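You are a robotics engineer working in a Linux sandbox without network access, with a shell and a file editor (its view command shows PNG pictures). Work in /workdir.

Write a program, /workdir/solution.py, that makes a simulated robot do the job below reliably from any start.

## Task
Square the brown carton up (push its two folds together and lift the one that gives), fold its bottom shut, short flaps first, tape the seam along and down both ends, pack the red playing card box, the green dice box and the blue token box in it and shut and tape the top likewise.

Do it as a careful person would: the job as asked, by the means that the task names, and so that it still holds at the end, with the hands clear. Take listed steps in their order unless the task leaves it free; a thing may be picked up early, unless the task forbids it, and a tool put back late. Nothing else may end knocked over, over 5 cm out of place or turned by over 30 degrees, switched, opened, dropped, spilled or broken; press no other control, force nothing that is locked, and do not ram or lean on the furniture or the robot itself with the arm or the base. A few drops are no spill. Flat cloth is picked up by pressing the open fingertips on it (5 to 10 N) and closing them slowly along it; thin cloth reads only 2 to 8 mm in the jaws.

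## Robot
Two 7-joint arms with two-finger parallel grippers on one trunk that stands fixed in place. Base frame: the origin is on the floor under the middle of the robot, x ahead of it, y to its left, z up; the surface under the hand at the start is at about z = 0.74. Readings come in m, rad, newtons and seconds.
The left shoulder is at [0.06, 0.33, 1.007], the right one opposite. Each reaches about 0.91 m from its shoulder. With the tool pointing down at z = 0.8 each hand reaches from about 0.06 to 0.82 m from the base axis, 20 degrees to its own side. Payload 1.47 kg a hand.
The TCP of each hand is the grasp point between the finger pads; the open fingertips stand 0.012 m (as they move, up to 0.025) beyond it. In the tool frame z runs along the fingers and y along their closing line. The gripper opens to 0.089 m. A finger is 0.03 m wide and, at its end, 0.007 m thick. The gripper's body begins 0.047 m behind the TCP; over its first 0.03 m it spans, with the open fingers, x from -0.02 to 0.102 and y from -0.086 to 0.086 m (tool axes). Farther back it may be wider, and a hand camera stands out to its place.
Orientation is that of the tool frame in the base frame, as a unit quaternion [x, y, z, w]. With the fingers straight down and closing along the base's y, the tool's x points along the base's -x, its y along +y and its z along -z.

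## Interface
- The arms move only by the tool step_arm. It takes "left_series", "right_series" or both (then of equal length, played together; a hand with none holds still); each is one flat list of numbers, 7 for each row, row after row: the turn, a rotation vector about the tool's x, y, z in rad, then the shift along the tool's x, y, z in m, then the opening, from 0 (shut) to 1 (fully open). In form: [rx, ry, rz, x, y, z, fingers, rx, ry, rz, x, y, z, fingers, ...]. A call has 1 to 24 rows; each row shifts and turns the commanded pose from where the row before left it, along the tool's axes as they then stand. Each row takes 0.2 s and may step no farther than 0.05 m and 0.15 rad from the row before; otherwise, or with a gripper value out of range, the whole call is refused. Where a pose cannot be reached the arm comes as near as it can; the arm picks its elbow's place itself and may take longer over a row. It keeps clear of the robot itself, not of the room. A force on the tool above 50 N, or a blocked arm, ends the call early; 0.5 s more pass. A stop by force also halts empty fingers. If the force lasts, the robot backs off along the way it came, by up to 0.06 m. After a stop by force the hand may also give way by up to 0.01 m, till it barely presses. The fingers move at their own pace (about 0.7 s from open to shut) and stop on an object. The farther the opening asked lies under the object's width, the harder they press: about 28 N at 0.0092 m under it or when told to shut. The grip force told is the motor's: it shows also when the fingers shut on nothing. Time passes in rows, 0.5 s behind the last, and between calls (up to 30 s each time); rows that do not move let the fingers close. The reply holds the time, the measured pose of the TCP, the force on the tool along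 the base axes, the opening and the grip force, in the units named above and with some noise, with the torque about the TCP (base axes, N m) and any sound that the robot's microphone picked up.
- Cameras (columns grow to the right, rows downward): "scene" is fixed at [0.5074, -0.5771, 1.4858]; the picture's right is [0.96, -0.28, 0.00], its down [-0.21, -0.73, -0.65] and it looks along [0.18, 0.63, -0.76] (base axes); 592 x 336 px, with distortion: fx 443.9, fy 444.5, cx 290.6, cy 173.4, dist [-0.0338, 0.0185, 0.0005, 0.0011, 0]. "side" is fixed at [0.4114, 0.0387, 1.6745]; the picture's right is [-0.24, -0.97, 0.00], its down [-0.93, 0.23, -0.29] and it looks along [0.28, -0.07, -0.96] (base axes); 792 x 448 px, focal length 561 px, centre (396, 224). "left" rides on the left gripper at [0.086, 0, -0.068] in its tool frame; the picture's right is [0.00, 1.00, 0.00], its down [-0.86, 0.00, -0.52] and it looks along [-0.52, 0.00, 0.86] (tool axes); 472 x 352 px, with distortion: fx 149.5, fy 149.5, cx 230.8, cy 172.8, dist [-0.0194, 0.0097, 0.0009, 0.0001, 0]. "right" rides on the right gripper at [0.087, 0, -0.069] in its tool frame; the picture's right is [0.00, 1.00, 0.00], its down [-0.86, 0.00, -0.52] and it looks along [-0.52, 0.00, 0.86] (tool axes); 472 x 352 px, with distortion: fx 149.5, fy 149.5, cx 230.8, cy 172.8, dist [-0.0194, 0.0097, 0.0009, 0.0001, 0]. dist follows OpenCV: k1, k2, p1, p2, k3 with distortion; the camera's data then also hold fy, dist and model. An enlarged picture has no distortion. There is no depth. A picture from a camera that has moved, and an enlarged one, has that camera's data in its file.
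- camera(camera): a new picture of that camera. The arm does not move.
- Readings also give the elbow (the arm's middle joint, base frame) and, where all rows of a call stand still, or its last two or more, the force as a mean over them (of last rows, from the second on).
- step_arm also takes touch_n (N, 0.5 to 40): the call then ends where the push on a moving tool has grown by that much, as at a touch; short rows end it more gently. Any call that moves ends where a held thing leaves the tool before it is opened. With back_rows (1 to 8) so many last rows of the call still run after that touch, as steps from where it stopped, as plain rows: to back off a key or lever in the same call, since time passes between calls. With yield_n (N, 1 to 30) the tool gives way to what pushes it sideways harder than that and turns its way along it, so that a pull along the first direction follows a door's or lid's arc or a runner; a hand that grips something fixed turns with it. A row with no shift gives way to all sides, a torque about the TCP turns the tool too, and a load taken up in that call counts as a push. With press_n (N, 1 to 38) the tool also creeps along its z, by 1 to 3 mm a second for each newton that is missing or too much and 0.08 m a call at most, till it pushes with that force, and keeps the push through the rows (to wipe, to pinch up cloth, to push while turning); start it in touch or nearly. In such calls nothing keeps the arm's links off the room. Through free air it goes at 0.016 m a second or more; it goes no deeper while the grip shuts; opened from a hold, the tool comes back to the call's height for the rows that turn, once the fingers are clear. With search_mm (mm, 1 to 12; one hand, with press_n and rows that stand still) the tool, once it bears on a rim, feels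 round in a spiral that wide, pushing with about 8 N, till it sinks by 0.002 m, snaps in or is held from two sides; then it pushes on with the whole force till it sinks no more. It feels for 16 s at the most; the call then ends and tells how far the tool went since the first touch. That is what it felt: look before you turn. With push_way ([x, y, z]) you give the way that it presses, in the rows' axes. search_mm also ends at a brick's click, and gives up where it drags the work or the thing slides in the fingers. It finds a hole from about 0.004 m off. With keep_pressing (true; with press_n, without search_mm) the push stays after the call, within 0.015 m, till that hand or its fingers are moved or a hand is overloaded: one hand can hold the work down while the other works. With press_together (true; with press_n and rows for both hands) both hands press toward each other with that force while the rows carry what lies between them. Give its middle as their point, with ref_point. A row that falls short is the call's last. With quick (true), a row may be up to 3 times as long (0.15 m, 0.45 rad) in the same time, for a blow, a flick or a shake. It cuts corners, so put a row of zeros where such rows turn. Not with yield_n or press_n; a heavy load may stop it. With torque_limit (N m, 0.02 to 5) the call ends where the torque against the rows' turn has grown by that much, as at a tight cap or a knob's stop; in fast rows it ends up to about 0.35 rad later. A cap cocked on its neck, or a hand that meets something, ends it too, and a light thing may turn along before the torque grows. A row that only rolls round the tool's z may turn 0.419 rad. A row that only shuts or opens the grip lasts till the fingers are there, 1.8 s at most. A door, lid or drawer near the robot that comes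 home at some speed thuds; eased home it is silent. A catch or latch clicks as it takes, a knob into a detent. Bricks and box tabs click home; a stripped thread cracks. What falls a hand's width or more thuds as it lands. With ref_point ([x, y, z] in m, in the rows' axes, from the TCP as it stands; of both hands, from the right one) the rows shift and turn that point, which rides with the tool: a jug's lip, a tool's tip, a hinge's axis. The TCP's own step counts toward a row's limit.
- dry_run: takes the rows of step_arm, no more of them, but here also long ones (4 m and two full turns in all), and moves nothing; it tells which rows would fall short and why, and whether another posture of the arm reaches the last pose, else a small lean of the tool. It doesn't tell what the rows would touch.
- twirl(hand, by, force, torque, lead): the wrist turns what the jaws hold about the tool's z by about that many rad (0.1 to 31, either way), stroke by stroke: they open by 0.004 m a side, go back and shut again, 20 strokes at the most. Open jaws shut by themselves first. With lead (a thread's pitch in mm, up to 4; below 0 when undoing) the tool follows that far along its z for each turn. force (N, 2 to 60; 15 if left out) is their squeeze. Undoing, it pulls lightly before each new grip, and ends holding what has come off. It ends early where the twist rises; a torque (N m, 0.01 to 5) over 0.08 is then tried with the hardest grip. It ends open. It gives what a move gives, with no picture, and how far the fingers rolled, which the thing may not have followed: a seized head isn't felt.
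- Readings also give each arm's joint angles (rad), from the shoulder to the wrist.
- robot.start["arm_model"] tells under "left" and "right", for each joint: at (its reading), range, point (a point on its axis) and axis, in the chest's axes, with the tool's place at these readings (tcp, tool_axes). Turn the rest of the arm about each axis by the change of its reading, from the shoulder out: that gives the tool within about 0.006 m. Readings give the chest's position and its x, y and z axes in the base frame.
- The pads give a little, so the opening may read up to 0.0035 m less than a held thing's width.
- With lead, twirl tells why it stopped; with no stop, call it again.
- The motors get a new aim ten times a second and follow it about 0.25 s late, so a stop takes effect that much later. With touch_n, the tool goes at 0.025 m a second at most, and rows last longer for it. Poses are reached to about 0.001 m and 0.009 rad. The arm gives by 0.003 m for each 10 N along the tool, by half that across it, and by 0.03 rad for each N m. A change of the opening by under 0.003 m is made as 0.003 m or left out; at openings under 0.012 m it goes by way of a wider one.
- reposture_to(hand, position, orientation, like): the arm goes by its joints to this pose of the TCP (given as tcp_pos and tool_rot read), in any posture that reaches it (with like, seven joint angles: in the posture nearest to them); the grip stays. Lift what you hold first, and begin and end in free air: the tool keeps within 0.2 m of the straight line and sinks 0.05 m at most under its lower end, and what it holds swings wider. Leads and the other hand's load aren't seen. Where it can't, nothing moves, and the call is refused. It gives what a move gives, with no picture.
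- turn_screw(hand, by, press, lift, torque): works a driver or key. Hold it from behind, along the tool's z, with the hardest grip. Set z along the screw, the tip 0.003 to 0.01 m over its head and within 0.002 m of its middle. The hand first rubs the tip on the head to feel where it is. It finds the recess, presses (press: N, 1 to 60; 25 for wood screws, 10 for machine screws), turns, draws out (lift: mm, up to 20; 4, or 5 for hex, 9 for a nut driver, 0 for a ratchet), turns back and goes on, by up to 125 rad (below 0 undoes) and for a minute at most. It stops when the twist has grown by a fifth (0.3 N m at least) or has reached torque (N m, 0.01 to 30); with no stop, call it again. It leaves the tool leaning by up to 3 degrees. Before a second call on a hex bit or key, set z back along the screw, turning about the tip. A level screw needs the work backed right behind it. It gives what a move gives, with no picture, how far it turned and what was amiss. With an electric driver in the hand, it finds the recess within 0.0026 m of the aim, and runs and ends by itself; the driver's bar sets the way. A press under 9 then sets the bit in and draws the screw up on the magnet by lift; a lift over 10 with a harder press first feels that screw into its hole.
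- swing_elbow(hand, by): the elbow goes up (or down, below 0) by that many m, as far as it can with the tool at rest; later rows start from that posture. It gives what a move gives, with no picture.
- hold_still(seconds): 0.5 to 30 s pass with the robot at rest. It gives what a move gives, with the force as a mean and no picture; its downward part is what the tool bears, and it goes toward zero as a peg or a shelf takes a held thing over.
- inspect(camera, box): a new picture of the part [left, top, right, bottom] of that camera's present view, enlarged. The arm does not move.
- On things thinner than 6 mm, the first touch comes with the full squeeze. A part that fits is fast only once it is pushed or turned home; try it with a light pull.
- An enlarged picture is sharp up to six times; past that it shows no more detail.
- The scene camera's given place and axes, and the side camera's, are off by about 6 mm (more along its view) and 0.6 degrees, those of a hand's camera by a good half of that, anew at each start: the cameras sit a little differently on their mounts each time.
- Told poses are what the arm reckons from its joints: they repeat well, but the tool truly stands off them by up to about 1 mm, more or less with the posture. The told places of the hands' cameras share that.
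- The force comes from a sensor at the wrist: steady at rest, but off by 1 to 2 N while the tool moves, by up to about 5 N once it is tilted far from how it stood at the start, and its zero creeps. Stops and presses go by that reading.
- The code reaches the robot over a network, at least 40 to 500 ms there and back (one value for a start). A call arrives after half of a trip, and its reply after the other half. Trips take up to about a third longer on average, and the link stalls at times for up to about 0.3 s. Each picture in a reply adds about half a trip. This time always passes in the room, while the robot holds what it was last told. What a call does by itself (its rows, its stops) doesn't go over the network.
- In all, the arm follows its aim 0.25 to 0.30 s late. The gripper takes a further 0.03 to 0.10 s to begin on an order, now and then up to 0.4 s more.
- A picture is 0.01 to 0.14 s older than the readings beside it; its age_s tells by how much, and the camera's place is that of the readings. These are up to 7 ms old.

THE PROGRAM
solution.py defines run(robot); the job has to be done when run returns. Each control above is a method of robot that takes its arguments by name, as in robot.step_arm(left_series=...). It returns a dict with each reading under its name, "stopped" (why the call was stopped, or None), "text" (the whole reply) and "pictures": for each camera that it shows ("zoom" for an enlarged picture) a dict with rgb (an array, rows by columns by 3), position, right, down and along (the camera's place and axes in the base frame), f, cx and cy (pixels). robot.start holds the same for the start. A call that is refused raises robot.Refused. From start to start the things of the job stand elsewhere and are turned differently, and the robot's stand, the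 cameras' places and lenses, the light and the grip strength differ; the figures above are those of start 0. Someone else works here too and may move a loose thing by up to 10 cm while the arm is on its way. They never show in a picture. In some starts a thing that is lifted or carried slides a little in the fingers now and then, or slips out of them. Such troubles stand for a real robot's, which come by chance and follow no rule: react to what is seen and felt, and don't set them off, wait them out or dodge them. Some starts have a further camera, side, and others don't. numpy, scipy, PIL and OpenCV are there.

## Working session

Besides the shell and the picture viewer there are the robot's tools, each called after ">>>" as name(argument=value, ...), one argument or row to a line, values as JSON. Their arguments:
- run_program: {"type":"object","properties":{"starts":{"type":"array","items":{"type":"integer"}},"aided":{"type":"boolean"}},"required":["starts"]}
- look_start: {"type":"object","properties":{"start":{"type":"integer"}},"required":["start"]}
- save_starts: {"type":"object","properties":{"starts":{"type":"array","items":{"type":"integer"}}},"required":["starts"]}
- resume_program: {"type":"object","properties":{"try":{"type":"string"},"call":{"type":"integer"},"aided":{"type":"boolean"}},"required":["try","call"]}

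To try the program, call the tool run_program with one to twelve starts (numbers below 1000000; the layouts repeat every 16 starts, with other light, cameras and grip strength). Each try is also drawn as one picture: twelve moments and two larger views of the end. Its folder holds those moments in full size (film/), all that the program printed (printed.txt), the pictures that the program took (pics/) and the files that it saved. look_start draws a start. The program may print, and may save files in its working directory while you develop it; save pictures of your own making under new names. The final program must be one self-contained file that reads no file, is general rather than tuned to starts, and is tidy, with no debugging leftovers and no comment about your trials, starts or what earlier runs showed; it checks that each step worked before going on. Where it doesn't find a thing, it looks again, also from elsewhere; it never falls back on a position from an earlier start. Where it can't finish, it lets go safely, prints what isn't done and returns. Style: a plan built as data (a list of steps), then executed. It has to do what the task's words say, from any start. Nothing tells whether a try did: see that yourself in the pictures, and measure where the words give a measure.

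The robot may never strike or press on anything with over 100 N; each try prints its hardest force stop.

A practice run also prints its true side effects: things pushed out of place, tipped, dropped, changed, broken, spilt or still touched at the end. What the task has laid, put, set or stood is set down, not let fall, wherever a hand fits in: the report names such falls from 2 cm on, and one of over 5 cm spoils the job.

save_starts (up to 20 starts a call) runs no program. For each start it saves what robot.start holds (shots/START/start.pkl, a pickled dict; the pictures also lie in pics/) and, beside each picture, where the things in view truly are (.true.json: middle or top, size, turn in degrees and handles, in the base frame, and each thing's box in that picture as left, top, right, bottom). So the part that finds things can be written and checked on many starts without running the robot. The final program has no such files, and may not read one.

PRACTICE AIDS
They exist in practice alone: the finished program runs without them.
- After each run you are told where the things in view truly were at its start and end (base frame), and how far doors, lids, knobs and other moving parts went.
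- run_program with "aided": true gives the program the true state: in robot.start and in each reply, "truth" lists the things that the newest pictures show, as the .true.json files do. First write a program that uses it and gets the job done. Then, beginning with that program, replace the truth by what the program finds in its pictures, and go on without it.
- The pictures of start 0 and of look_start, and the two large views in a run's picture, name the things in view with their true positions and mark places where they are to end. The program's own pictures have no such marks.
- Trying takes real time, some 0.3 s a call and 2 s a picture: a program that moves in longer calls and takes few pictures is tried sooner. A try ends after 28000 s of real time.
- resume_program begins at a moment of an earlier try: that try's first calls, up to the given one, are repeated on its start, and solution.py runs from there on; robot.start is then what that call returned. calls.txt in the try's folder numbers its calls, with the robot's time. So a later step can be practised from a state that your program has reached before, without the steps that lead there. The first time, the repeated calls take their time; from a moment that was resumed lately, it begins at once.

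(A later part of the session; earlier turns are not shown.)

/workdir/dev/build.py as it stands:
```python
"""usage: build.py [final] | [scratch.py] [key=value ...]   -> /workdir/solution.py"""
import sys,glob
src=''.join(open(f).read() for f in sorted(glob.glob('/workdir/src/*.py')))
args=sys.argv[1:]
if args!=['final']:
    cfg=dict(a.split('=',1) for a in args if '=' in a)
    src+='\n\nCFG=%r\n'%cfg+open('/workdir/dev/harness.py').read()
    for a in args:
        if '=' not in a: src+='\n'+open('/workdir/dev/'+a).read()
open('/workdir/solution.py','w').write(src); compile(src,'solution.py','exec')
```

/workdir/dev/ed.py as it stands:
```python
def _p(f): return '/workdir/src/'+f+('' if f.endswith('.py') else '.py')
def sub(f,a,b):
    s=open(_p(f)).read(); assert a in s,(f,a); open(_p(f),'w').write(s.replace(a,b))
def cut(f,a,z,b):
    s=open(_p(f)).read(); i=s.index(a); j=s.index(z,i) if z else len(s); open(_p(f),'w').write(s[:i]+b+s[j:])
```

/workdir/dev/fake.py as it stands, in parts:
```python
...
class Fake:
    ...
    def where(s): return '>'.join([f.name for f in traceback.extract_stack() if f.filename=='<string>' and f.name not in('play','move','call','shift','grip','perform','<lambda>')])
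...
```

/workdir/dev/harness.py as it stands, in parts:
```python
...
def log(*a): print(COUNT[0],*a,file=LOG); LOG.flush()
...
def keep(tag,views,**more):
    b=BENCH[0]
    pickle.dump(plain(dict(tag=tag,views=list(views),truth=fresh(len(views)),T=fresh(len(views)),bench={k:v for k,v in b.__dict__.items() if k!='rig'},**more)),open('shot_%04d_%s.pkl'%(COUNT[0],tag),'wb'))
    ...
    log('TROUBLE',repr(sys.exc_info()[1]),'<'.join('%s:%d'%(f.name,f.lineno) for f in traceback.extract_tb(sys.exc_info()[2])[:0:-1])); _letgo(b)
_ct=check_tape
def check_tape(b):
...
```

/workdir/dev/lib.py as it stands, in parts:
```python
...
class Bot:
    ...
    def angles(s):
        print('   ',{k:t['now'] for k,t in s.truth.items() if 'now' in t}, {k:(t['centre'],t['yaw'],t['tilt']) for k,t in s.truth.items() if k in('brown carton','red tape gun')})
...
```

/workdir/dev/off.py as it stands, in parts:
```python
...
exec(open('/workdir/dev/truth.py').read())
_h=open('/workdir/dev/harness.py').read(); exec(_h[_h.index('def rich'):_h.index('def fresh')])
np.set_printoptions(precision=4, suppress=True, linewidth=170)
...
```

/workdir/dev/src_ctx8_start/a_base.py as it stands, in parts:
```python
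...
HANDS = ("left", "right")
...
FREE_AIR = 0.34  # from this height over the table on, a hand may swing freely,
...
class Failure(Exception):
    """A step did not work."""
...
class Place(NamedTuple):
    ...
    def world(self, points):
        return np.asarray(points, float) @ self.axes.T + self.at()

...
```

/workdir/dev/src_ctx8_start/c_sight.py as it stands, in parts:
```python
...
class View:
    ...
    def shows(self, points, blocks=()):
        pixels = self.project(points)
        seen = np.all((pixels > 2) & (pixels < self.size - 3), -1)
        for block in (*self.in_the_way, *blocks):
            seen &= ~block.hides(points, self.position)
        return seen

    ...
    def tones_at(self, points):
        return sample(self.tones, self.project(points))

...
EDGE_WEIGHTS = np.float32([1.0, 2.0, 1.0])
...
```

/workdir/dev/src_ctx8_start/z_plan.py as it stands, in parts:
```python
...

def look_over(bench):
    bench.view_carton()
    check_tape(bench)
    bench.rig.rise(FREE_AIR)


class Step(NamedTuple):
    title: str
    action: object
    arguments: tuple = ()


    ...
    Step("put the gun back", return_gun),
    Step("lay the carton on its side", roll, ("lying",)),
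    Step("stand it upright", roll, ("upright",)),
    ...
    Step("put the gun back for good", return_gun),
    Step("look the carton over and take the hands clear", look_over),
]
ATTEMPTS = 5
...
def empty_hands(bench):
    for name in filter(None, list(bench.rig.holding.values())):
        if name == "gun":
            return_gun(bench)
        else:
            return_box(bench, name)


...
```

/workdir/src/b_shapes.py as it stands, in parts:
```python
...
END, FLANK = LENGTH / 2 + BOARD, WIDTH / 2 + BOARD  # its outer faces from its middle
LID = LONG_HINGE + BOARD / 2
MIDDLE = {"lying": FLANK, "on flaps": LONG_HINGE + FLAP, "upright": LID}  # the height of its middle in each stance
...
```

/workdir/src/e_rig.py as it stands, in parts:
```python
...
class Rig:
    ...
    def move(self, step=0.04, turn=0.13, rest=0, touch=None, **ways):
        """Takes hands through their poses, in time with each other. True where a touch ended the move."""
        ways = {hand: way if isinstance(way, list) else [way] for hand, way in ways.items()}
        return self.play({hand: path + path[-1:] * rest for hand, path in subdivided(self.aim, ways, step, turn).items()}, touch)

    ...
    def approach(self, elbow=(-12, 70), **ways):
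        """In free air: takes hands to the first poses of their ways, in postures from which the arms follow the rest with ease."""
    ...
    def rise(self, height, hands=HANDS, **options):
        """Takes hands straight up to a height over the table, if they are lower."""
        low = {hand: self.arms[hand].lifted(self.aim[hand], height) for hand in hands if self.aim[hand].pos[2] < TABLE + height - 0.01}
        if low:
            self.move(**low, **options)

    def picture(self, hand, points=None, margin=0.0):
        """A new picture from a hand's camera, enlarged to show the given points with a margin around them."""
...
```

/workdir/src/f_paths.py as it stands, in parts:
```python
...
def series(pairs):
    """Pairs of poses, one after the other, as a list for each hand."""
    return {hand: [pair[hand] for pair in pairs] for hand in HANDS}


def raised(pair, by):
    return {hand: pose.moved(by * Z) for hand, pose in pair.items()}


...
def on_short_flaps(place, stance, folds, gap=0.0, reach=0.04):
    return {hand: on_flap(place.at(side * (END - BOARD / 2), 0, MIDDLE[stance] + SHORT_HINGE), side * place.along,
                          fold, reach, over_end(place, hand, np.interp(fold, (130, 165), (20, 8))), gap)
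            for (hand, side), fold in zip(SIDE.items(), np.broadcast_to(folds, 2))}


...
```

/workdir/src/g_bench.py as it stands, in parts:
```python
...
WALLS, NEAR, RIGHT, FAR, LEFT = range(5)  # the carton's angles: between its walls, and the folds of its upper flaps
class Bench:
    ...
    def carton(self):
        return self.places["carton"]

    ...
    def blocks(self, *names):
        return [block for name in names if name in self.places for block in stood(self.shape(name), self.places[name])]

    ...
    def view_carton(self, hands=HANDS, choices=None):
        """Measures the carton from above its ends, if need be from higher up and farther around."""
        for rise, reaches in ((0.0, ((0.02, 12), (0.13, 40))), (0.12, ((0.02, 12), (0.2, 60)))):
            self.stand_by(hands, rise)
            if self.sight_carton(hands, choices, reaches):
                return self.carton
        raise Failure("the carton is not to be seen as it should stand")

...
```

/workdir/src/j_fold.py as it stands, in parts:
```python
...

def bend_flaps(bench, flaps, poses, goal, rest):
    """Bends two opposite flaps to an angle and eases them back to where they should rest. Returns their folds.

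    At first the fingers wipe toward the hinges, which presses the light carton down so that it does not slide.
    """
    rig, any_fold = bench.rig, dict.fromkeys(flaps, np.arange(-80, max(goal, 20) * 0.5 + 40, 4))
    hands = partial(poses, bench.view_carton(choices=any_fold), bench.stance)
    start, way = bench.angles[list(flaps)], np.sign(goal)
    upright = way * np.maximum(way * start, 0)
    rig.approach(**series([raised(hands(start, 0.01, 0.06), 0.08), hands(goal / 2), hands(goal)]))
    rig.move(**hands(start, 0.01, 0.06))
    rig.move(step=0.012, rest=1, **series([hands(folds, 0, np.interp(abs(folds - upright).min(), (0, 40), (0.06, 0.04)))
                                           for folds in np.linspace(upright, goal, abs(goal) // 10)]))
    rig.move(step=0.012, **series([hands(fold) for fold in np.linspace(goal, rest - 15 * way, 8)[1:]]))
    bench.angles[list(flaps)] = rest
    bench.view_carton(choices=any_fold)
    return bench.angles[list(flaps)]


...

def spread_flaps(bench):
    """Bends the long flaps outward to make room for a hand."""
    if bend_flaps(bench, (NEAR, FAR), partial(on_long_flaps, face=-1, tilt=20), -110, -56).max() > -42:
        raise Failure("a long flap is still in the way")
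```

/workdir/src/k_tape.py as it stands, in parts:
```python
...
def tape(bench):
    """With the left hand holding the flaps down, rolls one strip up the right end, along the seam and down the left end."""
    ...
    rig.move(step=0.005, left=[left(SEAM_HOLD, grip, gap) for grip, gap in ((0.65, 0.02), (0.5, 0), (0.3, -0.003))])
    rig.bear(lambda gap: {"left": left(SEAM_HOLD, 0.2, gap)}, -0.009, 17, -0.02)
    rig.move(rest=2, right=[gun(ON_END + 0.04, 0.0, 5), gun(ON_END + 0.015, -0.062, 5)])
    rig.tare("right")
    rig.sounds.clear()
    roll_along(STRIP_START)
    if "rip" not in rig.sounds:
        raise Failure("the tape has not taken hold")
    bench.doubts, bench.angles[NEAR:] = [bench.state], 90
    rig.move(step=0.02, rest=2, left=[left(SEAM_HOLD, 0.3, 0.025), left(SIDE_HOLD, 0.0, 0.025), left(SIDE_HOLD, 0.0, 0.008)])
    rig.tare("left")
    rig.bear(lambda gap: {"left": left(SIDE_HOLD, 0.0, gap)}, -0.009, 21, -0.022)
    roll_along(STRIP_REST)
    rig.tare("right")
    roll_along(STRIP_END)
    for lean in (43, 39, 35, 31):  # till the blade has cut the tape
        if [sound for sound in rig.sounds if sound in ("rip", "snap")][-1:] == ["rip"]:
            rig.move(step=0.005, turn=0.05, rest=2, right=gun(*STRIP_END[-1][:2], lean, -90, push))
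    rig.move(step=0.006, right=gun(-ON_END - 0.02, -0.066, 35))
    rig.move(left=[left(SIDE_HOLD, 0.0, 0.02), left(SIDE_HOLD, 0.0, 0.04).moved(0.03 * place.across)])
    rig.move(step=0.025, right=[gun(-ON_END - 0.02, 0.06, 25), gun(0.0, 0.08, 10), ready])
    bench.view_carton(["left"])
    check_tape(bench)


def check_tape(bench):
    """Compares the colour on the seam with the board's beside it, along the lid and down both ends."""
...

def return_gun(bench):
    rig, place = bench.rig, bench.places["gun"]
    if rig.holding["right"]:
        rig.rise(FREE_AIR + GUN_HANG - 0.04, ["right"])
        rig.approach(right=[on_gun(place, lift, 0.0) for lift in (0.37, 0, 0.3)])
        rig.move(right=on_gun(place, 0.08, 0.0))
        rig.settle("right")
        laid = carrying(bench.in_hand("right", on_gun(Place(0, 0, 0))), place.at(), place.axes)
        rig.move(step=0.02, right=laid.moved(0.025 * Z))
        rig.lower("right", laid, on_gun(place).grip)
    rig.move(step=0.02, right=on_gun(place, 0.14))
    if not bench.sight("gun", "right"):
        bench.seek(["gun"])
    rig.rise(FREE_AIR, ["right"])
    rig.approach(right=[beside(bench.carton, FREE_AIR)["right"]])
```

```bash
cd /workdir/dev; python - <<'E'
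from ed import *
sub('f_paths','np.interp(fold, (130, 165), (20, 8))','np.interp(fold, (130, 178), (20, 3.5))')
cut('j_fold','def bend_flaps(','def spread_flaps','''def bend_flaps(bench, flaps, poses, goals, rest):
    """Bends two opposite flaps to their goals and eases them back to where they should rest. Returns their folds.

    At first the fingers wipe toward the hinges, which presses the light carton down so that it does not slide.
    """
    rig, any_fold = bench.rig, dict.fromkeys(flaps, np.arange(-80, max(rest, 10) + 41, 4))
    hands = partial(poses, bench.view_carton(choices=any_fold), bench.stance)
    start, goals, way = bench.angles[list(flaps)], np.broadcast_to(goals, 2), np.sign(rest)
    upright = way * np.maximum(way * start, 0)
    rig.approach(**series([raised(hands(start, 0.01, 0.06), 0.08), hands(goals / 2), hands(goals)]))
    rig.move(rest=2, **hands(start, 0.01, 0.06))
    bending = [hands(folds, 0, np.interp(abs(folds - upright).min(), (0, 40), (0.06, 0.04)))
               for folds in np.linspace(upright, goals, abs(goals).max() // 10)]
    if rig.move(step=0.006, rest=1, touch=24, **series(bending)):
        raise Failure("a flap is blocked")
    rig.move(step=0.012, **series([hands(folds) for folds in np.linspace(goals, rest - 15 * way, 8)[1:]]))
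    bench.angles[list(flaps)] = rest
    bench.view_carton(choices=any_fold)
    return bench.angles[list(flaps)]


def fold_short_flaps(bench):
    """Bends both short flaps far in, so that they spring back to level. One that has stayed too high is bent farther."""
    goals = np.where(bench.angles[[LEFT, RIGHT]] > 88, 155, min(168 + 4 * bench.attempt, 178))
    if bend_flaps(bench, (LEFT, RIGHT), on_short_flaps, goals, 90).min() < 85 - bench.attempt / 2:
        raise Failure("a short flap has sprung back too far")


def fold_long_flaps(bench):
    """Folds both long flaps down; they spring back half way. If they have not gone down, the short ones were too high."""
    if bench.attempt:
        bench.view_carton(choices=dict.fromkeys((NEAR, FAR), np.arange(-80, 80, 4)))
        if bench.angles[[NEAR, FAR]].max() < 20:
            fold_short_flaps(bench)
    if bend_flaps(bench, (NEAR, FAR), on_long_flaps, 92, 42).min() < 25:
        raise Failure("a long flap is not folded")


''')
sub('k_tape','bench.doubts, bench.angles[NEAR:] = [bench.state], 90','bench.doubts, bench.angles[:] = [bench.state], 90')
cut('k_tape','''    check_tape(bench)

''','def return_gun','''    if not bench.taped:
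        raise Failure("the flaps have sprung open")


''')
s=open('../src/k_tape.py').read()
s+='''

def seam_is_taped(bench):
    """Compares the colour on the seam with the board's beside it, along the lid and down both ends."""
    run, across = np.meshgrid(np.linspace(-0.135, 0.135, 55), (-0.017, 0.017, -0.031, 0.031))
    height = MIDDLE[bench.stance] + LID - np.maximum(abs(run) - END, 0)
    points = bench.carton.world(np.dstack([np.clip(run, -END, END), across, height])).reshape(-1, 3)
    covered = False
    for hand in HANDS:
        view = bench.rig.picture(hand, points, 0.02)
        tones = view.tones_at(points).reshape(*run.shape, 3) * EDGE_WEIGHTS
        seen = view.shows(points, bench.blocks("carton")).reshape(run.shape).all(0)
        covered |= seen & (np.linalg.norm(tones[:2] - tones[2:], axis=-1).mean(0) > 0.11)
    return bench.taped and all(part.mean() > 0.5 for part in (covered[:5], covered[9:28], covered[28:-9], covered[-5:]))


def look_over(bench):
    """Looks at the seam from both ends, and lays another strip if a part of it is bare."""
    empty_hands(bench)
    bench.view_carton()
    if not seam_is_taped(bench):
        tape(bench)
        return_gun(bench)
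        raise Failure("a part of the seam was bare")
'''
open('../src/k_tape.py','w').write(s)
cut('z_plan','def look_over','class Step','''def take_hands_clear(bench):
    bench.rig.rise(FREE_AIR)


''')
sub('z_plan','''    Step("lay the carton''','''    Step("look the bottom over", look_over),
    Step("lay the carton''')
sub('z_plan','''    Step("look the carton over and take the hands clear", look_over),
''','''    Step("look the top over", look_over),
    Step("take the hands clear", take_hands_clear),
''')
h=open('harness.py').read()
h=h[:h.index('_ct=check_tape')]+'''_ct=seam_is_taped
def seam_is_taped(b):
    r=_ct(b); keep('tape',VIEWS[-2:]); log('SEAM',r); return r
'''
open('harness.py','w').write(h)
E
grep -n "check_tape\|bear" fake.py; cat fake.py | head -70; cat all.sh
```

```text
50:def _bear(s,poses_at,gap,*a): s.move(**poses_at(max(gap,-.004))); return gap
51:Rig.bear=_bear; Rig.check_holds=lambda s:None; Rig.width=lambda s,h:.022
52:import off; off.check_tape=lambda b:None; off.print=print
"""kinematic dry run: python fake.py layouts [v] [stop=n]"""
from off import *
import traceback
L=pickle.load(open('/workdir/dev/layouts.pkl','rb'))
START=pickle.load(open('/workdir/shots/9/start.pkl','rb'))
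WEIGHT=np.ones(7); LOGS=[]; VERB='v' in sys.argv
class Fake:
    class Refused(Exception): pass
    def __init__(s):
        s.start=START; s.rep=[]; s.arms={h:Arm(h,START['arm_model'][h],np.array(START['chest position'])) for h in HANDS}
        s.q={h:np.array(START[h+'_joint angles']) for h in HANDS}; s.g=dict(left=1,right=1); s.t=0
        s.cmd={h:s.arms[h].forward(s.q[h])[:2] for h in HANDS}; s.start=dict(START,**s.reply())
    def reply(s,text=''):
        r=dict(t=s.t,text=text,stopped=None)
        for h in HANDS:
            p,R=s.arms[h].forward(s.q[h])[:2]
            r.update({h+'_tcp_pos':p,h+'_tool_rot':Rotation.from_matrix(R).as_quat(),h+'_wrist_force':np.zeros(3),h+'_gripper_width':s.g[h]*FULL_OPENING,h+'_joint angles':s.q[h]})
        return r
    def where(s): return '>'.join([f.name for f in traceback.extract_stack() if f.filename=='<string>' and f.name not in('play','move','call','shift','grip','perform','<lambda>')])
    def note(s,h):
        a=s.arms[h]; q=s.q[h]; p,R,P,_=a.forward(q)
        LOGS.append(dict(w=s.w,h=h,q=q,sw=a.swivel(q),P=P,pose=Pose(p,R,s.g[h]),room=np.minimum(q-a.limits[:,0],a.limits[:,1]-q)))
        if s.check: s.check(LOGS[-1])
    check=None
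    def step_arm(s,**a):
        rows={h:np.reshape(a[h+'_series'],(-1,7)) for h in HANDS if h+'_series' in a}; s.w=s.where()
        for i in range(len(next(iter(rows.values())))):
            s.t+=.2
            for h,r in rows.items():
                p,R=s.cmd[h]; p,R=s.cmd[h]=p+R@r[i,3:6],R@turn_matrix(r[i,:3]); s.g[h]+=np.clip(r[i,6]-s.g[h],-.28,.28); arm=s.arms[h]; q=s.q[h]
                for k in range(25):
                    pos,rot,P,A=arm.forward(q); e=np.r_[p-pos,turn_vector(R@rot.T)]
                    if np.linalg.norm(e)<2e-4: break
                    J=np.vstack([np.cross(A,pos-P).T,A.T])*WEIGHT; dq=WEIGHT*(J.T@np.linalg.solve(J@J.T+1e-4*np.eye(6),e))
                    q=np.clip(q+dq*min(1,.1/abs(dq).max()),arm.limits[:,0],arm.limits[:,1])
                s.q[h]=q; s.note(h)
                if np.linalg.norm(e)>.004:
                    print('   SHORT',s.w,h,np.round(q,1)); s.cmd[h]=(pos,rot); return s.reply('out of reach')
        s.t+=.7; s.say(rows); return s.reply()
    def say(s,hs):
        if VERB: print(s.w,*['%s sw%.0f %s'%(h[0],s.arms[h].swivel(s.q[h]),np.round(s.q[h],1)) for h in hs])
    def reposture_to(s,hand,position,orientation,like):
        s.w=s.where(); q0=s.q[hand]; s.rep.append(s.w.split('>')[0][:6]+hand[0].upper())
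        for k in np.linspace(0,1,9)[1:]: s.q[hand]=q0+k*(np.array(like)-q0); s.note(hand)
        s.cmd[hand]=s.arms[hand].forward(s.q[hand])[:2]; s.t+=3; s.say([hand]); return s.reply()
def layout(n):
    l=L[n]; b=Bench(Rig(Fake())); b.front=Place(*l['front']); b.places={k:Place(*l[k]) for k in('leaflet','gun','carton',*BOXES)}
    b.places['carton']=b.carton._replace(yaw=wrap(b.carton.yaw+90)-90); b.leftmost=max(b.front.local(b.places[k].at())[1] for k in BOXES); return b
Bench.sight_carton=lambda s,*a,**k:s.doubts.clear() or True; Bench.sight=lambda *a,**k:True; Rig.picture=lambda *a,**k:None
def _bear(s,poses_at,gap,*a): s.move(**poses_at(max(gap,-.004))); return gap
Rig.bear=_bear; Rig.check_holds=lambda s:None; Rig.width=lambda s,h:.022
import off; off.check_tape=lambda b:None; off.print=print
Bench.in_hand=lambda s,hand,g: Pose((TABLE*Z-g.pos)@g.rot,g.rot.T,s.rig.aim[hand].grip)
class Loud(list):
    def __contains__(s,x): return True
def _force(s,hand):
    f=sys._getframe(1)
    if f.f_code.co_name=='roll_along': l=f.f_locals; return 6.5*(Z*cos(l['facing'])+l['place'].along*sin(l['facing']))
    return np.zeros(3)
Rig.force=_force
def segd(a,b,c,d):
    A=np.linspace(a,b,8);B=np.linspace(c,d,8); return np.linalg.norm(A[:,None]-B,axis=-1).min()
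def dry(n,stop=99):
    b=layout(n); b.rig.sounds=Loud(); b.rig.reading.update(left_grasp_force=20,right_grasp_force=20); last={}; worst={}; T=[b.rig.robot.t]
    def flag(k,e,v,lim):
        if v<lim: worst[k]=min(worst.get(k,(9e9,)),(v,e['w'].split('>')[-1][:6]+e['h'][0].upper()))
    def check(e):
        h=e['h']; last[h]=e; P=e['P']; o=last.get(HANDS[h=='left'])
        flag('J%d'%(e['room'].argmin()+1),e,e['room'].min(),.12); flag('sw-',e,e['sw'],-35); flag('sw+',e,-e['sw'],-100)
        arm=np.concatenate([np.linspace(P[3],P[5],6),np.linspace(P[5],e['pose'].pos-.15*e['pose'].rot[:,2],4)])
export OMP_NUM_THREADS=1; cd /workdir/dev; python fake.py 0 1 2 3 4 5 6 7 $@ > /tmp/a.txt 2>&1 & python fake.py 8 9 10 11 12 13 14 15 $@ > /tmp/b.txt 2>&1; wait; cat /tmp/a.txt /tmp/b.txt | cut -c1-330
```

```bash
cd /workdir/dev; python - <<'E'
s=open('fake.py').read()
s=s.replace("s.move(**poses_at(max(gap,-.004))); return gap","s.move(**poses_at(max(np.max(gap),-.004))); return np.broadcast_to(gap,len(poses_at(0)))")
s=s.replace("off.check_tape=lambda b:None","off.seam_is_taped=lambda b:True")
open('fake.py','w').write(s)
E
bash all.sh; python build.py tries=3
```

```text
L0 [  0.51  -0.18 -82.8 ] t575 rep 6 
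L1 [  0.45  -0.21 -76.8 ] t585 rep 6 
L2 [  0.49  -0.15 -76.8 ] t597 rep 10 
L3 [  0.46  -0.28 -84.  ] t596 rep 5 
L4 [  0.46  -0.16 -74.4 ] t579 rep 7 
L5 [  0.46  -0.31 -88.8 ] t607 rep 6 16 pick_uR blue 7
L6 [  0.46  -0.27 -84.  ] t613 rep 11 
L7 [  0.45  -0.28 -84.  ] t659 rep 5 4 squareL green 7 | 9 tapeR J7 0.1 | 15 pick_uR green 5
L8 [  0.49  -0.27 -87.6 ] t618 rep 8 
L9 [  0.49  -0.22 -84.  ] t589 rep 6 
L10 [  0.47  -0.26 -84.  ] t615 rep 5 
L11 [  0.46  -0.25 -81.6 ] t607 rep 5 
L12 [  0.46  -0.21 -78.  ] t592 rep 9 8 seizeR armcarton 4 | 14 riseL arms 18
L13 [  0.45  -0.24 -79.2 ] t606 rep 4 
L14 [  0.45  -0.21 -76.8 ] t591 rep 6 21 tapeR J7 0.1
L15 [  0.51  -0.18 -84.  ] t584 rep 10 9 repostR guncarton -1 | 9 repostR gunlow 119 | 9 repostR carton -1
```

>>> run_program(
  starts=[0,12,15,2],
  aided=true,
)

```text
start 0: the program ran to its end; ended at 754 s after 393 calls; force stops 0; side effects: none; picture: runs/053_start0/film.png
truly, at the start (base frame, m): red playing card box middle [0.478, 0.166, 0.75], turned -72.0 degrees; brown carton inside top [0.633, -0.021, 0.813], turned -105.0 degrees; green dice box middle [0.481, 0.071, 0.758], turned -134.0 degrees; blue token box middle [0.679, 0.16, 0.756], turned -164.0 degrees; brown carton back bottom flap middle [0.557, -0.146, 0.751], turned to 0.0 degrees (shut 90.0, open 0.0); brown carton right bottom flap middle [0.553, -0.176, 0.744], turned to -0.0 degrees (shut 90.0, open 0.0); brown carton back wall middle [0.636, -0.167, 0.751], turned to 178.0 degrees (shut 90.0, open 0.0); brown carton right wall middle [0.628, -0.196, 0.744], turned to 2.0 degrees (shut 90.0, open 0.0); brown carton front bottom flap middle [0.593, -0.01, 0.742], turned to 0.0 degrees (shut 90.0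, open 0.0); brown carton left bottom flap middle [0.605, 0.018, 0.748], turned to 0.0 degrees (shut 90.0, open 0.0); brown carton right top flap middle [0.703, -0.216, 0.744], turned to -0.0 degrees (shut 90.0, open 0.0); brown carton back top flap middle [0.714, -0.188, 0.751], turned to 0.0 degrees (shut 90.0, open 0.0); brown carton left wall middle [0.679, -0.002, 0.748], turned to 2.0 degrees (shut 90.0, open 0.0)
truly, at the end (base frame, m): brown carton middle [0.586, -0.161, 0.787], turned -77.0 degrees; red playing card box middle [0.514, -0.176, 0.753], turned -77.0 degrees; brown carton inside top [0.516, -0.177, 0.748], turned -77.0 degrees; green dice box middle [0.48, -0.184, 0.781], turned 13.0 degrees; blue token box middle [0.546, -0.17, 0.779], turned 103.0 degrees; brown carton right top flap middle [0.53, -0.241, 0.829], turned to 90.9 degrees (shut 90.0, open 0.0); brown carton left top flap middle [0.5, -0.112, 0.829], turned to 90.7 degrees (shut 90.0, open 0.0); brown carton front top flap middle [0.551, -0.169, 0.833], turned to 90.4 degrees (shut 90.0, open 0.0); brown carton back top flap middle [0.48, -0.184, 0.833], turned to 90.4 degrees (shut 90.0, open 0.0); brown carton right wall middle [0.538, -0.276, 0.787], turned to 90.5 degrees (shut 90.0, open 0.0); brown carton left wall middle [0.493, -0.077, 0.787], turned to 90.5 degrees (shut 90.0, open 0.0); brown carton back wall middle [0.445, -0.192, 0.787], turned to 89.5 degrees (shut 90.0, open 0.0); brown carton left bottom flap middle [0.5, -0.112, 0.745], turned to 89.7 degrees (shut 90.0, open 0.0); red tape gun middle [0.666, -0.447, 0.769], turned 30.0 degrees; brown carton front bottom flap middle [0.551, -0.169, 0.742], turned to 90.0 degrees (shut 90.0, open 0.0); brown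 carton back bottom flap middle [0.48, -0.184, 0.742], turned to 90.0 degrees (shut 90.0, open 0.0)
truly, parts that move: brown carton back bottom flap turns from 90 (shut) to 0 (open) degrees: 0 at the start, 0 to 90.3 on the way, 90 at the end; brown carton right bottom flap turns from 90 (shut) to 0 (open) degrees: -0 at the start, -0 to 163.5 on the way, 89.7 at the end; brown carton back wall turns from 90 (shut) to 0 (open) degrees: 178 at the start, 45 to 178 on the way, 89.5 at the end; brown carton right wall turns from 90 (shut) to 0 (open) degrees: 2 at the start, 2 to 135 on the way, 90.5 at the end; brown carton front bottom flap turns from 90 (shut) to 0 (open) degrees: 0 at the start, 0 to 90.4 on the way, 90 at the end; brown carton left bottom flap turns from 90 (shut) to 0 (open) degrees: 0 at the start, 0 to 163.9 on the way, 89.7 at the end; brown carton right top flap turns from 90 (shut) to 0 (open) degrees: -0 at the start, -0 to 167.9 on the way, 90.9 at the end; brown carton back top flap turns from 90 (shut) to 0 (open) degrees: 0 at the start, -100.5 to 90.4 on the way, 90.4 at the end
0@0 1@14 2@22 3@22 4@37 5@59 6@77 7@89 8@100 9@109 10@159 11@170 12@175 13@193 14@214 15@225 16@246 17@267 18@288 19@300 20@312 21@321 22@372 23@385 24@390 25@391 t 754 real 1860

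start 12: the program ran to its end; ended at 759 s after 414 calls; force stops 0; side effects: none; picture: runs/053_start12/film.png
truly, at the start (base frame, m): brown carton middle [0.565, -0.1, 0.742], turned -63.0 degrees; red playing card box middle [0.437, 0.129, 0.75], turned 11.0 degrees; brown carton inside top [0.53, -0.119, 0.813], turned -63.0 degrees; green dice box middle [0.557, 0.087, 0.758], turned 60.0 degrees; blue token box middle [0.654, 0.13, 0.756], turned -141.0 degrees; brown carton left bottom flap middle [0.482, -0.109, 0.748], turned to 0.0 degrees (shut 90.0, open 0.0); brown carton front bottom flap middle [0.493, -0.138, 0.742], turned to 0.0 degrees (shut 90.0, open 0.0); brown carton back bottom flap middle [0.557, -0.262, 0.751], turned to 0.0 degrees (shut 90.0, open 0.0); brown carton left wall middle [0.551, -0.074, 0.748], turned to 2.0 degrees (shut 90.0, open 0.0); brown carton right bottom flap middle [0.575, -0.287, 0.744], turned to -0.0 degrees (shut 90.0, open 0.0); brown carton left top flap middle [0.62, -0.038, 0.748], turned to 0.0 degrees (shut 90.0, open 0.0); brown carton back wall middle [0.629, -0.225, 0.751], turned to 178.0 degrees (shut 90.0, open 0.0); brown carton right wall middle [0.643, -0.252, 0.744], turned to 2.0 degrees (shut 90.0, open 0.0); brown carton front top flap middle [0.637, -0.063, 0.742], turned to 0.0 degrees (shut 90.0, open 0.0); brown carton back top flap middle [0.702, -0.187, 0.751], turned to 0.0 degrees (shut 90.0, open 0.0); brown carton right top flap middle [0.712, -0.216, 0.744], turned to -0.0 degrees (shut 90.0, open 0.0)
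truly, at the end (base frame, m): brown carton middle [0.545, -0.177, 0.787], turned -70.0 degrees; red playing card box middle [0.477, -0.199, 0.754], turned -70.0 degrees; brown carton inside top [0.477, -0.202, 0.748], turned -70.0 degrees; green dice box middle [0.442, -0.21, 0.782], turned -160.0 degrees; blue token box middle [0.504, -0.189, 0.78], turned -69.0 degrees; brown carton right top flap middle [0.501, -0.262, 0.829], turned to 90.0 degrees (shut 90.0, open 0.0); brown carton left top flap middle [0.452, -0.139, 0.829], turned to 90.0 degrees (shut 90.0, open 0.0); brown carton front top flap middle [0.511, -0.19, 0.833], turned to 90.3 degrees (shut 90.0, open 0.0); brown carton back top flap middle [0.442, -0.211, 0.833], turned to 90.3 degrees (shut 90.0, open 0.0); brown carton right wall middle [0.512, -0.296, 0.787], turned to 91.6 degrees (shut 90.0, open 0.0); brown carton left wall middle [0.441, -0.105, 0.787], turned to 91.6 degrees (shut 90.0, open 0.0); brown carton back wall middle [0.409, -0.223, 0.787], turned to 88.4 degrees (shut 90.0, open 0.0); brown carton left bottom flap middle [0.452, -0.139, 0.745], turned to 89.7 degrees (shut 90.0, open 0.0); red tape gun middle [0.658, -0.417, 0.769], turned -3.0 degrees; brown carton front bottom flap middle [0.511, -0.19, 0.742], turned to 90.1 degrees (shut 90.0, open 0.0); brown carton back bottom flap middle [0.442, -0.211, 0.742], turned to 90.1 degrees (shut 90.0, open 0.0)
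truly, parts that move: brown carton left bottom flap turns from 90 (shut) to 0 (open) degrees: 0 at the start, 0 to 169.7 on the way, 89.7 at the end; brown carton front bottom flap turns from 90 (shut) to 0 (open) degrees: 0 at the start, 0 to 90.5 on the way, 90.1 at the end; brown carton back bottom flap turns from 90 (shut) to 0 (open) degrees: 0 at the start, 0 to 90.4 on the way, 90.1 at the end; brown carton left wall turns from 90 (shut) to 0 (open) degrees: 2 at the start, 2 to 135 on the way, 91.6 at the end; brown carton right bottom flap turns from 90 (shut) to 0 (open) degrees: -0 at the start, -0 to 168 on the way, 89.7 at the end; brown carton left top flap turns from 90 (shut) to 0 (open) degrees: 0 at the start, 0 to 165 on the way, 90 at the end; brown carton back wall turns from 90 (shut) to 0 (open) degrees: 178 at the start, 45 to 178 on the way, 88.4 at the end; brown carton right wall turns from 90 (shut) to 0 (open) degrees: 2 at the start, 2 to 135 on the way, 91.6 at the end
fold the bottom's short flaps: a short flap has sprung back too far
0@0 1@14 2@22 3@22 4@35 5@57 6@75 7@102 8@113 9@123 10@171 11@184 12@189 13@207 14@226 15@239 16@263 17@285 18@307 19@319 20@331 21@341 22@391 23@404 24@409 25@410 t 759 real 1893

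start 15: the program ran to its end; ended at 701 s after 376 calls; force stops 0; side effects: prize tape gun is still touched; picture: runs/053_start15/film.png
truly, at the start (base frame, m): brown carton middle [0.652, -0.109, 0.742], turned -75.0 degrees; red playing card box middle [0.536, 0.126, 0.75], turned 7.0 degrees; brown carton inside top [0.614, -0.12, 0.813], turned -75.0 degrees; green dice box middle [0.484, 0.013, 0.758], turned -42.0 degrees; blue token box middle [0.668, 0.133, 0.756], turned 62.0 degrees; brown carton left bottom flap middle [0.57, -0.101, 0.748], turned to 0.0 degrees (shut 90.0, open 0.0); brown carton front bottom flap middle [0.574, -0.131, 0.742], turned to 0.1 degrees (shut 90.0, open 0.0); brown carton back bottom flap middle [0.611, -0.266, 0.751], turned to 0.0 degrees (shut 90.0, open 0.0); brown carton left wall middle [0.644, -0.08, 0.748], turned to 2.0 degrees (shut 90.0, open 0.0); brown carton back wall middle [0.69, -0.244, 0.751], turned to 178.0 degrees (shut 90.0, open 0.0)
truly, at the end (base frame, m): brown carton middle [0.587, -0.161, 0.787], turned -79.0 degrees; red playing card box middle [0.516, -0.174, 0.754], turned -79.0 degrees; brown carton inside top [0.517, -0.175, 0.748], turned -79.0 degrees; green dice box middle [0.483, -0.182, 0.782], turned 102.0 degrees; blue token box middle [0.545, -0.165, 0.78], turned 101.0 degrees; red tape gun middle [0.635, -0.427, 1.227], turned -18.0 degrees; brown carton left top flap middle [0.503, -0.109, 0.831], turned to 87.0 degrees (shut 90.0, open 0.0); brown carton back top flap middle [0.466, -0.183, 0.862], turned to 35.3 degrees (shut 90.0, open 0.0); brown carton front top flap middle [0.567, -0.165, 0.862], turned to 36.3 degrees (shut 90.0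, open 0.0); brown carton left wall middle [0.497, -0.074, 0.787], turned to 90.7 degrees (shut 90.0, open 0.0); brown carton back wall middle [0.446, -0.187, 0.787], turned to 89.3 degrees (shut 90.0, open 0.0); brown carton right top flap middle [0.53, -0.239, 0.83], turned to 87.9 degrees (shut 90.0, open 0.0); brown carton left bottom flap middle [0.503, -0.11, 0.746], turned to 89.9 degrees (shut 90.0, open 0.0); brown carton back bottom flap middle [0.481, -0.18, 0.742], turned to 90.2 degrees (shut 90.0, open 0.0); brown carton front bottom flap middle [0.552, -0.168, 0.742], turned to 90.2 degrees (shut 90.0, open 0.0); brown carton right wall middle [0.536, -0.274, 0.787], turned to 90.7 degrees (shut 90.0, open 0.0)
truly, parts that move: brown carton left bottom flap turns from 90 (shut) to 0 (open) degrees: 0 at the start, 0 to 165.3 on the way, 89.9 at the end; brown carton front bottom flap turns from 90 (shut) to 0 (open) degrees: 0.1 at the start, 0.1 to 90.4 on the way, 90.2 at the end; brown carton back bottom flap turns from 90 (shut) to 0 (open) degrees: 0 at the start, 0 to 90.4 on the way, 90.2 at the end; brown carton left wall turns from 90 (shut) to 0 (open) degrees: 2 at the start, 2 to 135 on the way, 90.7 at the end; brown carton back wall turns from 90 (shut) to 0 (open) degrees: 178 at the start, 45 to 178 on the way, 89.3 at the end; brown carton left top flap turns from 90 (shut) to 0 (open) degrees: 0 at the start, 0 to 165.3 on the way, 87 at the end; brown carton front top flap turns from 90 (shut) to 0 (open) degrees: 0 at the start, -101.2 to 86.4 on the way, 36.3 at the end; brown carton back top flap turns from 90 (shut) to 0 (open) degrees: -0.1 at the start, -101.3 to 85.3 on the way, 35.3 at the end
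pack the blue token box: the blue token box meets something on its way down
pack the blue token box: the blue token box meets something on its way down
tape the top: the arm finds no way to its next posture
tape the top: the arm finds no way to its next posture
tape the top: the arm finds no way to its next posture
GAVE UP 21 tape the top
0@0 1@14 2@27 3@27 4@52 5@76 6@97 7@109 8@120 9@129 10@180 11@193 12@198 13@215 14@234 15@246 16@267 17@288 18@323 19@335 20@347 21@357 t 701 real 1723

start 2: the program ran to its end; ended at 262 s after 138 calls; force stops 0; side effects: prize tape gun on the floor; tt spool1 was pushed out of place; tt spool0 was pushed out of place; picture: runs/053_start2/film.png
truly, at the start (base frame, m): brown carton middle [0.469, 0.0, 0.742], turned -71.0 degrees; red playing card box middle [0.653, 0.164, 0.75], turned 170.0 degrees; brown carton inside top [0.431, -0.013, 0.813], turned -71.0 degrees; green dice box middle [0.754, 0.114, 0.758], turned 84.0 degrees; blue token box middle [0.436, 0.17, 0.756], turned 110.0 degrees; brown carton back bottom flap middle [0.437, -0.159, 0.751], turned to 0.0 degrees (shut 90.0, open 0.0); brown carton back wall middle [0.514, -0.132, 0.751], turned to 178.0 degrees (shut 90.0, open 0.0); brown carton right bottom flap middle [0.451, -0.186, 0.744], turned to -0.0 degrees (shut 90.0, open 0.0); brown carton right wall middle [0.524, -0.161, 0.744], turned to 2.0 degrees (shut 90.0, open 0.0); brown carton front bottom flap middle [0.392, -0.026, 0.742], turned to 0.0 degrees (shut 90.0, open 0.0); brown carton left bottom flap middle [0.386, 0.003, 0.748], turned to 0.0 degrees (shut 90.0, open 0.0); brown carton back top flap middle [0.591, -0.105, 0.751], turned to 0.0 degrees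 (shut 90.0, open 0.0); brown carton left wall middle [0.459, 0.029, 0.748], turned to 2.0 degrees (shut 90.0, open 0.0); brown carton right top flap middle [0.597, -0.135, 0.744], turned to -0.0 degrees (shut 90.0, open 0.0); brown carton left top flap middle [0.532, 0.054, 0.748], turned to 0.0 degrees (shut 90.0, open 0.0); brown carton front top flap middle [0.545, 0.027, 0.742], turned to 0.0 degrees (shut 90.0, open 0.0)
truly, at the end (base frame, m): brown carton middle [0.417, -0.159, 0.856], turned -74.0 degrees; red playing card box middle [0.653, 0.164, 0.75], turned 170.0 degrees; brown carton inside top [0.486, -0.139, 0.896], turned -74.0 degrees; green dice box middle [0.754, 0.114, 0.758], turned 84.0 degrees; blue token box middle [0.436, 0.17, 0.756], turned 110.0 degrees; brown carton front bottom flap middle [0.44, -0.152, 0.929], turned to 41.6 degrees (shut 90.0, open 0.0); brown carton left bottom flap middle [0.468, -0.073, 0.9], turned to 87.3 degrees (shut 90.0, open 0.0); brown carton back bottom flap middle [0.531, -0.122, 0.929], turned to 41.9 degrees (shut 90.0, open 0.0); brown carton left wall middle [0.458, -0.039, 0.856], turned to 91.2 degrees (shut 90.0, open 0.0); brown carton right bottom flap middle [0.503, -0.201, 0.899], turned to 88.1 degrees (shut 90.0, open 0.0); brown carton back wall middle [0.554, -0.116, 0.856], turned to 88.8 degrees (shut 90.0, open 0.0); brown carton right wall middle [0.514, -0.235, 0.856], turned to 91.2 degrees (shut 90.0, open 0.0); brown carton left top flap middle [0.458, -0.039, 0.779], turned to -0.0 degrees (shut 90.0, open 0.0); brown carton front top flap middle [0.418, -0.158, 0.775], turned to 0.9 degrees (shut 90.0, open 0.0); brown carton back top flap middle [0.554, -0.116, 0.775], turned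 to 0.1 degrees (shut 90.0, open 0.0); brown carton right top flap middle [0.514, -0.235, 0.779], turned to -0.0 degrees (shut 90.0, open 0.0)
truly, parts that move: brown carton back bottom flap turns from 90 (shut) to 0 (open) degrees: 0 at the start, -1 to 85 on the way, 41.9 at the end; brown carton back wall turns from 90 (shut) to 0 (open) degrees: 178 at the start, 45 to 178 on the way, 88.8 at the end; brown carton right bottom flap turns from 90 (shut) to 0 (open) degrees: -0 at the start, -0 to 168.5 on the way, 88.1 at the end; brown carton right wall turns from 90 (shut) to 0 (open) degrees: 2 at the start, 2 to 135 on the way, 91.2 at the end; brown carton front bottom flap turns from 90 (shut) to 0 (open) degrees: 0 at the start, -0.7 to 84.4 on the way, 41.6 at the end; brown carton left bottom flap turns from 90 (shut) to 0 (open) degrees: 0 at the start, 0 to 162.7 on the way, 87.3 at the end; brown carton back top flap turns from 90 (shut) to 0 (open) degrees: 0 at the start, -0.4 to 0.5 on the way, 0.1 at the end; brown carton left wall turns from 90 (shut) to 0 (open) degrees: 2 at the start, 2 to 135 on the way, 91.2 at the end
tape the bottom: the tape gun is not between the fingers
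tape the bottom: not found: tape gun
tape the bottom: a hand cannot reach its place
GAVE UP 9 tape the bottom
0@0 1@14 2@22 3@22 4@35 5@58 6@79 7@91 8@102 9@111 t 262 real 613
```

```bash
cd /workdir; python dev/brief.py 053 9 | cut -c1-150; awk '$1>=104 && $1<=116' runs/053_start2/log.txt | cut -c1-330
```

```text
053_start0 F>26: {4: 31}
  5@77 fit 0.41 {0: 90} 35.9 -0.6 3.0
  12@193 fit 0.39 {0: 74} -24.6 -5.0 -0.9
  13@214 fit 0.43 {0: 95} 28.9 12.5 1.6
  17@288 sight blue True -5.3 -1.6 -0.5
  21@335 stopped in row 3 (left hand): the held thing left the tool; the commanded pose is now the measured one
  21@372 fit 0.44 {} -0.5 -1.2 -0.2
053_start12 F>26: {4: 33}
  5@75 fit 0.31 {0: 90} 27.3 2.3 -2.1
  6@87 Failure('a short flap has sprung back too far') fold_short_flaps:1459
  9@171 fit 0.45 {} -0.7 -2.5 -0.2
  12@207 fit 0.36 {0: 92} -25.2 -20.3 -1.2
  13@226 fit 0.32 {0: 97} -0.3 8.8 -11.6
  15@256 held red | -0.   0.9 -6.8 |  2.9 -0.  -0.3 | -0.3 -0.  -6.1
  16@279 held green |  3.3  0.7 -6.3 | -0.   0.1  0.1 | -2.4 -2.  -7.1
  17@301 held blue | -0.2  0.3 -7.4 | -5.   0.  -0.7 | -0.9 -0.  -6.8
  17@307 sight blue True -4.6 -1.8 -0.4
053_start15 F>26: {4: 28}
  1@19 sight gun False 41.0 34.0 -94.0
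  1@20 sight red False -10.0 -556.0 63.0
  5@97 fit 0.33 {0: 93} 29.7 8.4 1.0
  8@124 sight gun True 3.7 1.0 -0.6
  9@135 fit 0.59 {} 0.2 -4.0 -0.6
  9@136 held gun |  1.5  2.9 -8.5 |  0.   0.9 -0.8 |  6.2 -4.2 -5.2
  9@143 stopped in row 3 (left hand): the held thing left the tool; the commanded pose is now the measured one
  9@180 fit 0.48 {} -0.5 -4.6 -0.3
  10@186 held gun |  0.4  3.  -6.9 |  0.   1.2 -0.5 |  4.8  1.8 -4.8
053_start2 F>26: {4: 30}
  1@19 sight gun True ?
  1@21 sight green True -14.0 3.2 -1.1
  5@79 fit 0.34 {0: 94} -29.0 1.3 -2.9
  9@115 heard: thud | stopped in row 5 (right hand): the held thing left the tool; the commanded pose is now the measured one
  9@115 Failure('the tape gun is not between the fingers') check_holds:784<play:772<move:751<approach:854<tape:1523
  9@116 heard: thud
  9@122 sight gun False ?
  9@127 sight gun False ?
  9@131 sight gun False ?
104 t192 take_gun>approach R F[ 0.4 -0.2  0. ] w48.7/0 e1.5 sw85 q[-1.2  0.9 -0. ] 
105 t193 take_gun R F[-0.2  0.2 -0.4] w48.7/0 e0.7 sw84 q[-1.5  0.7 -0. ] 
106 SIGHT gun True [ 0.753 -0.391 25.492] err 0.2 1.6 0.5
107 t194 take_gun R F[-0.1 -0.6 -0.4] w48.7/0 e1.2 sw84 q[-1.6  0.6  0. ] 
108 SIGHT gun True [ 0.753 -0.392 25.416] err -0.2 1.3 0.4
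109 t198 take_gun R F[ 0.1 -0.2  0.1] w48.7/0 e1.4 sw84 q[-1.7  0.5  0. ] 
110 t199 take_gun>seize R F[ 0.6 -0.8 -0.1] w22.1/28 e1.0 sw84 q[-1.7  0.5  0. ] 
111 t202 take_gun R F[ 0.  -0.1 -4.5] w22.1/28 e0.9 sw83 q[-1.6  0.6  0. ] 
111 ===== 9 tape the bottom
112 t205 tape>rise R F[ 0.2  0.3 -4.4] w22.1/28 e0.6 sw88 q[-1.   1.2 -0.1] 
112 REFUSED reposture_to it found no way there; nothing moved
113 t207 tape>approach>reposture R F[ 0.2 -0.5 -4.5] w22.1/28 e111.1 sw70 q[-0.9  1.1 -1.4] 
114 t210 tape>approach>reposture R F[ 0.2 -0.7 -4.6] w22.1/28 e93.9 sw52 q[-1.   1.1 -2.5] 
115 t211 tape>approach R F[ 0.  -0.2 -0.6] w0.0/20 e0.3 sw52 q[-1.   1.1 -2.5] TEXT heard: thud | stopped in row 5 (right hand): the held thing left the tool; the commanded pose is now the measured one
115 TROUBLE Failure('the tape gun is not between the fingers') check_holds:784<play:772<move:751<approach:854<tape:1523
116 t212 let_go>let_go>back_off L F[ 0.2  0.9 -0.3] w88.8/0 e0.3 sw10 q[0.  1.  1.3] R F[-0.1 -0.2 -0.7] w0.0/20 e0.5 sw52 q[-1.   1.1 -2.5] TEXT heard: thud
```

```bash
cd /workdir; ls runs/053_start2/film | tr '\n' ' '; sed -n 112,117p runs/053_start2/calls.txt | cut -c1-420; cat dev/x_a.py | head -20; grep -n "held thing left" runs/0[45]*/log.txt | cut -c1-175
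```

```text
00_0s.png 01_20s.png 02_40s.png 03_52s.png 04_73s.png 05_93s.png 06_116s.png 07_138s.png 08_170s.png 09_192s.png 10_227s.png 11_262s.png 112 204.6 s step_arm
113 207.3 s reposture_to
114 209.5 s reposture_to
115 210.9 s step_arm
116 211.7 s step_arm
117 213.1 s step_arm
def tr(b,tag):
    v=b.rig.picture('right'); T=fresh(1); c=carton_truth(T)
    print(tag,'L',np.round(b.rig.force('left')@b.carton.axes,1),'R',np.round(b.rig.force('right')@b.carton.axes,1),np.round(1e3*b.carton.local(c[0])) if c else '',[round(T[k]['now']) if k in T else None for k in('left wall','left bottom flap','right bottom flap','front bottom flap','back bottom flap')])
def after(b):
    rig=b.rig; place=b.carton; hands=partial(on_short_flaps,place,b.stance)
    rig.approach(**series([raised(hands(0, 0.01), 0.09), hands(90), hands(165)]))
    rig.move(rest=2,left=hands(0,.01)['left'],right=hands(0,0.01,-.055)['right']); rig.tare(*HANDS)
    rig.move(right=hands(0,0,-.055)['right'])
    for f in(0,5,10,20,30,45,60,75,88):
        rig.move(step=.005,rest=2,left=hands(f)['left']); tr(b,f)
    rig.move(right=[hands(0,.01,-.055)['right'],hands(0,.01)['right']])
    for f in(0,5,10,20,30,45,60,75,88):
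        rig.move(step=.005,rest=2,right=hands(f)['right']); tr(b,f)
runs/045_start9/log.txt:41:118 t202 tape L F[-0.8  1.7  5.6] w25.5 e9.2 sw40 q[-0.3  0.1  2.5] TEXT stopped in row 11 (left hand): the held thing left the tool; the commanded 
runs/046_start9/log.txt:11:118 t202 tape L F[-0.9  1.1  5.8] w27.6 e10.3 sw40 q[-0.3  0.1  2.5] TEXT stopped in row 11 (left hand): the held thing left the tool; the commanded
runs/049_start9/log.txt:13:229 t421 pack R F[-0.9  0.7 -1.4] w54.1 e0.6 sw22 q[-0.4  0.5 -0.5] TEXT stopped in row 4 (right hand): the held thing left the tool; the commanded 
runs/050_start9/log.txt:37:250 t468 pack R F[-1.3  0.7 -1.4] w48.1/0 e0.6 sw44 q[-0.8  1.3 -0.8] TEXT stopped in row 4 (right hand): the held thing left the tool; the commande
runs/053_start0/log.txt:329:335 t655 tape>bear L F[-1.9  2.   4.6] w17.6/0 e12.2 sw29 q[-0.2  0.2 -0.6] TEXT stopped in row 3 (left hand): the held thing left the tool; the co
runs/053_start12/log.txt:347:354 t658 tape>bear L F[-1.6  2.2  4.5] w16.0/1 e13.1 sw22 q[-0.5  0.1 -0.2] TEXT stopped in row 3 (left hand): the held thing left the tool; the c
runs/053_start15/log.txt:129:143 t280 tape>bear L F[-0.6  0.8  5.5] w17.5/0 e12.8 sw27 q[-0.   0.4 -0.8] TEXT stopped in row 3 (left hand): the held thing left the tool; the c
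runs/053_start2/log.txt:105:115 t211 tape>approach R F[ 0.  -0.2 -0.6] w0.0/20 e0.3 sw52 q[-1.   1.1 -2.5] TEXT heard: thud | stopped in row 5 (right hand): the held thing lef
```

```bash
cd /workdir; cat > solution.py <<'E'
import numpy as np
from scipy.spatial.transform import Rotation
def run(robot):
    r=robot.start
    def show(r):
        R=Rotation.from_quat(r['right_tool_rot']).as_matrix(); p=np.array(r['right_tcp_pos'])
        c=robot.camera(camera='right')
        for t in c['truth']:
            if 'gun' in t['name']: print(np.round(p,3),np.round(R[:,2],2),np.round((np.array(t['centre'])-p)@R,4),r['right_gripper_width'],r['right_wrist_force'],r['right_torque'])
    show(r); robot.camera(camera='scene'); robot.camera(camera='left')
    for i in range(2): show(robot.hold_still(seconds=2))
E
```

```text
(no output)
```

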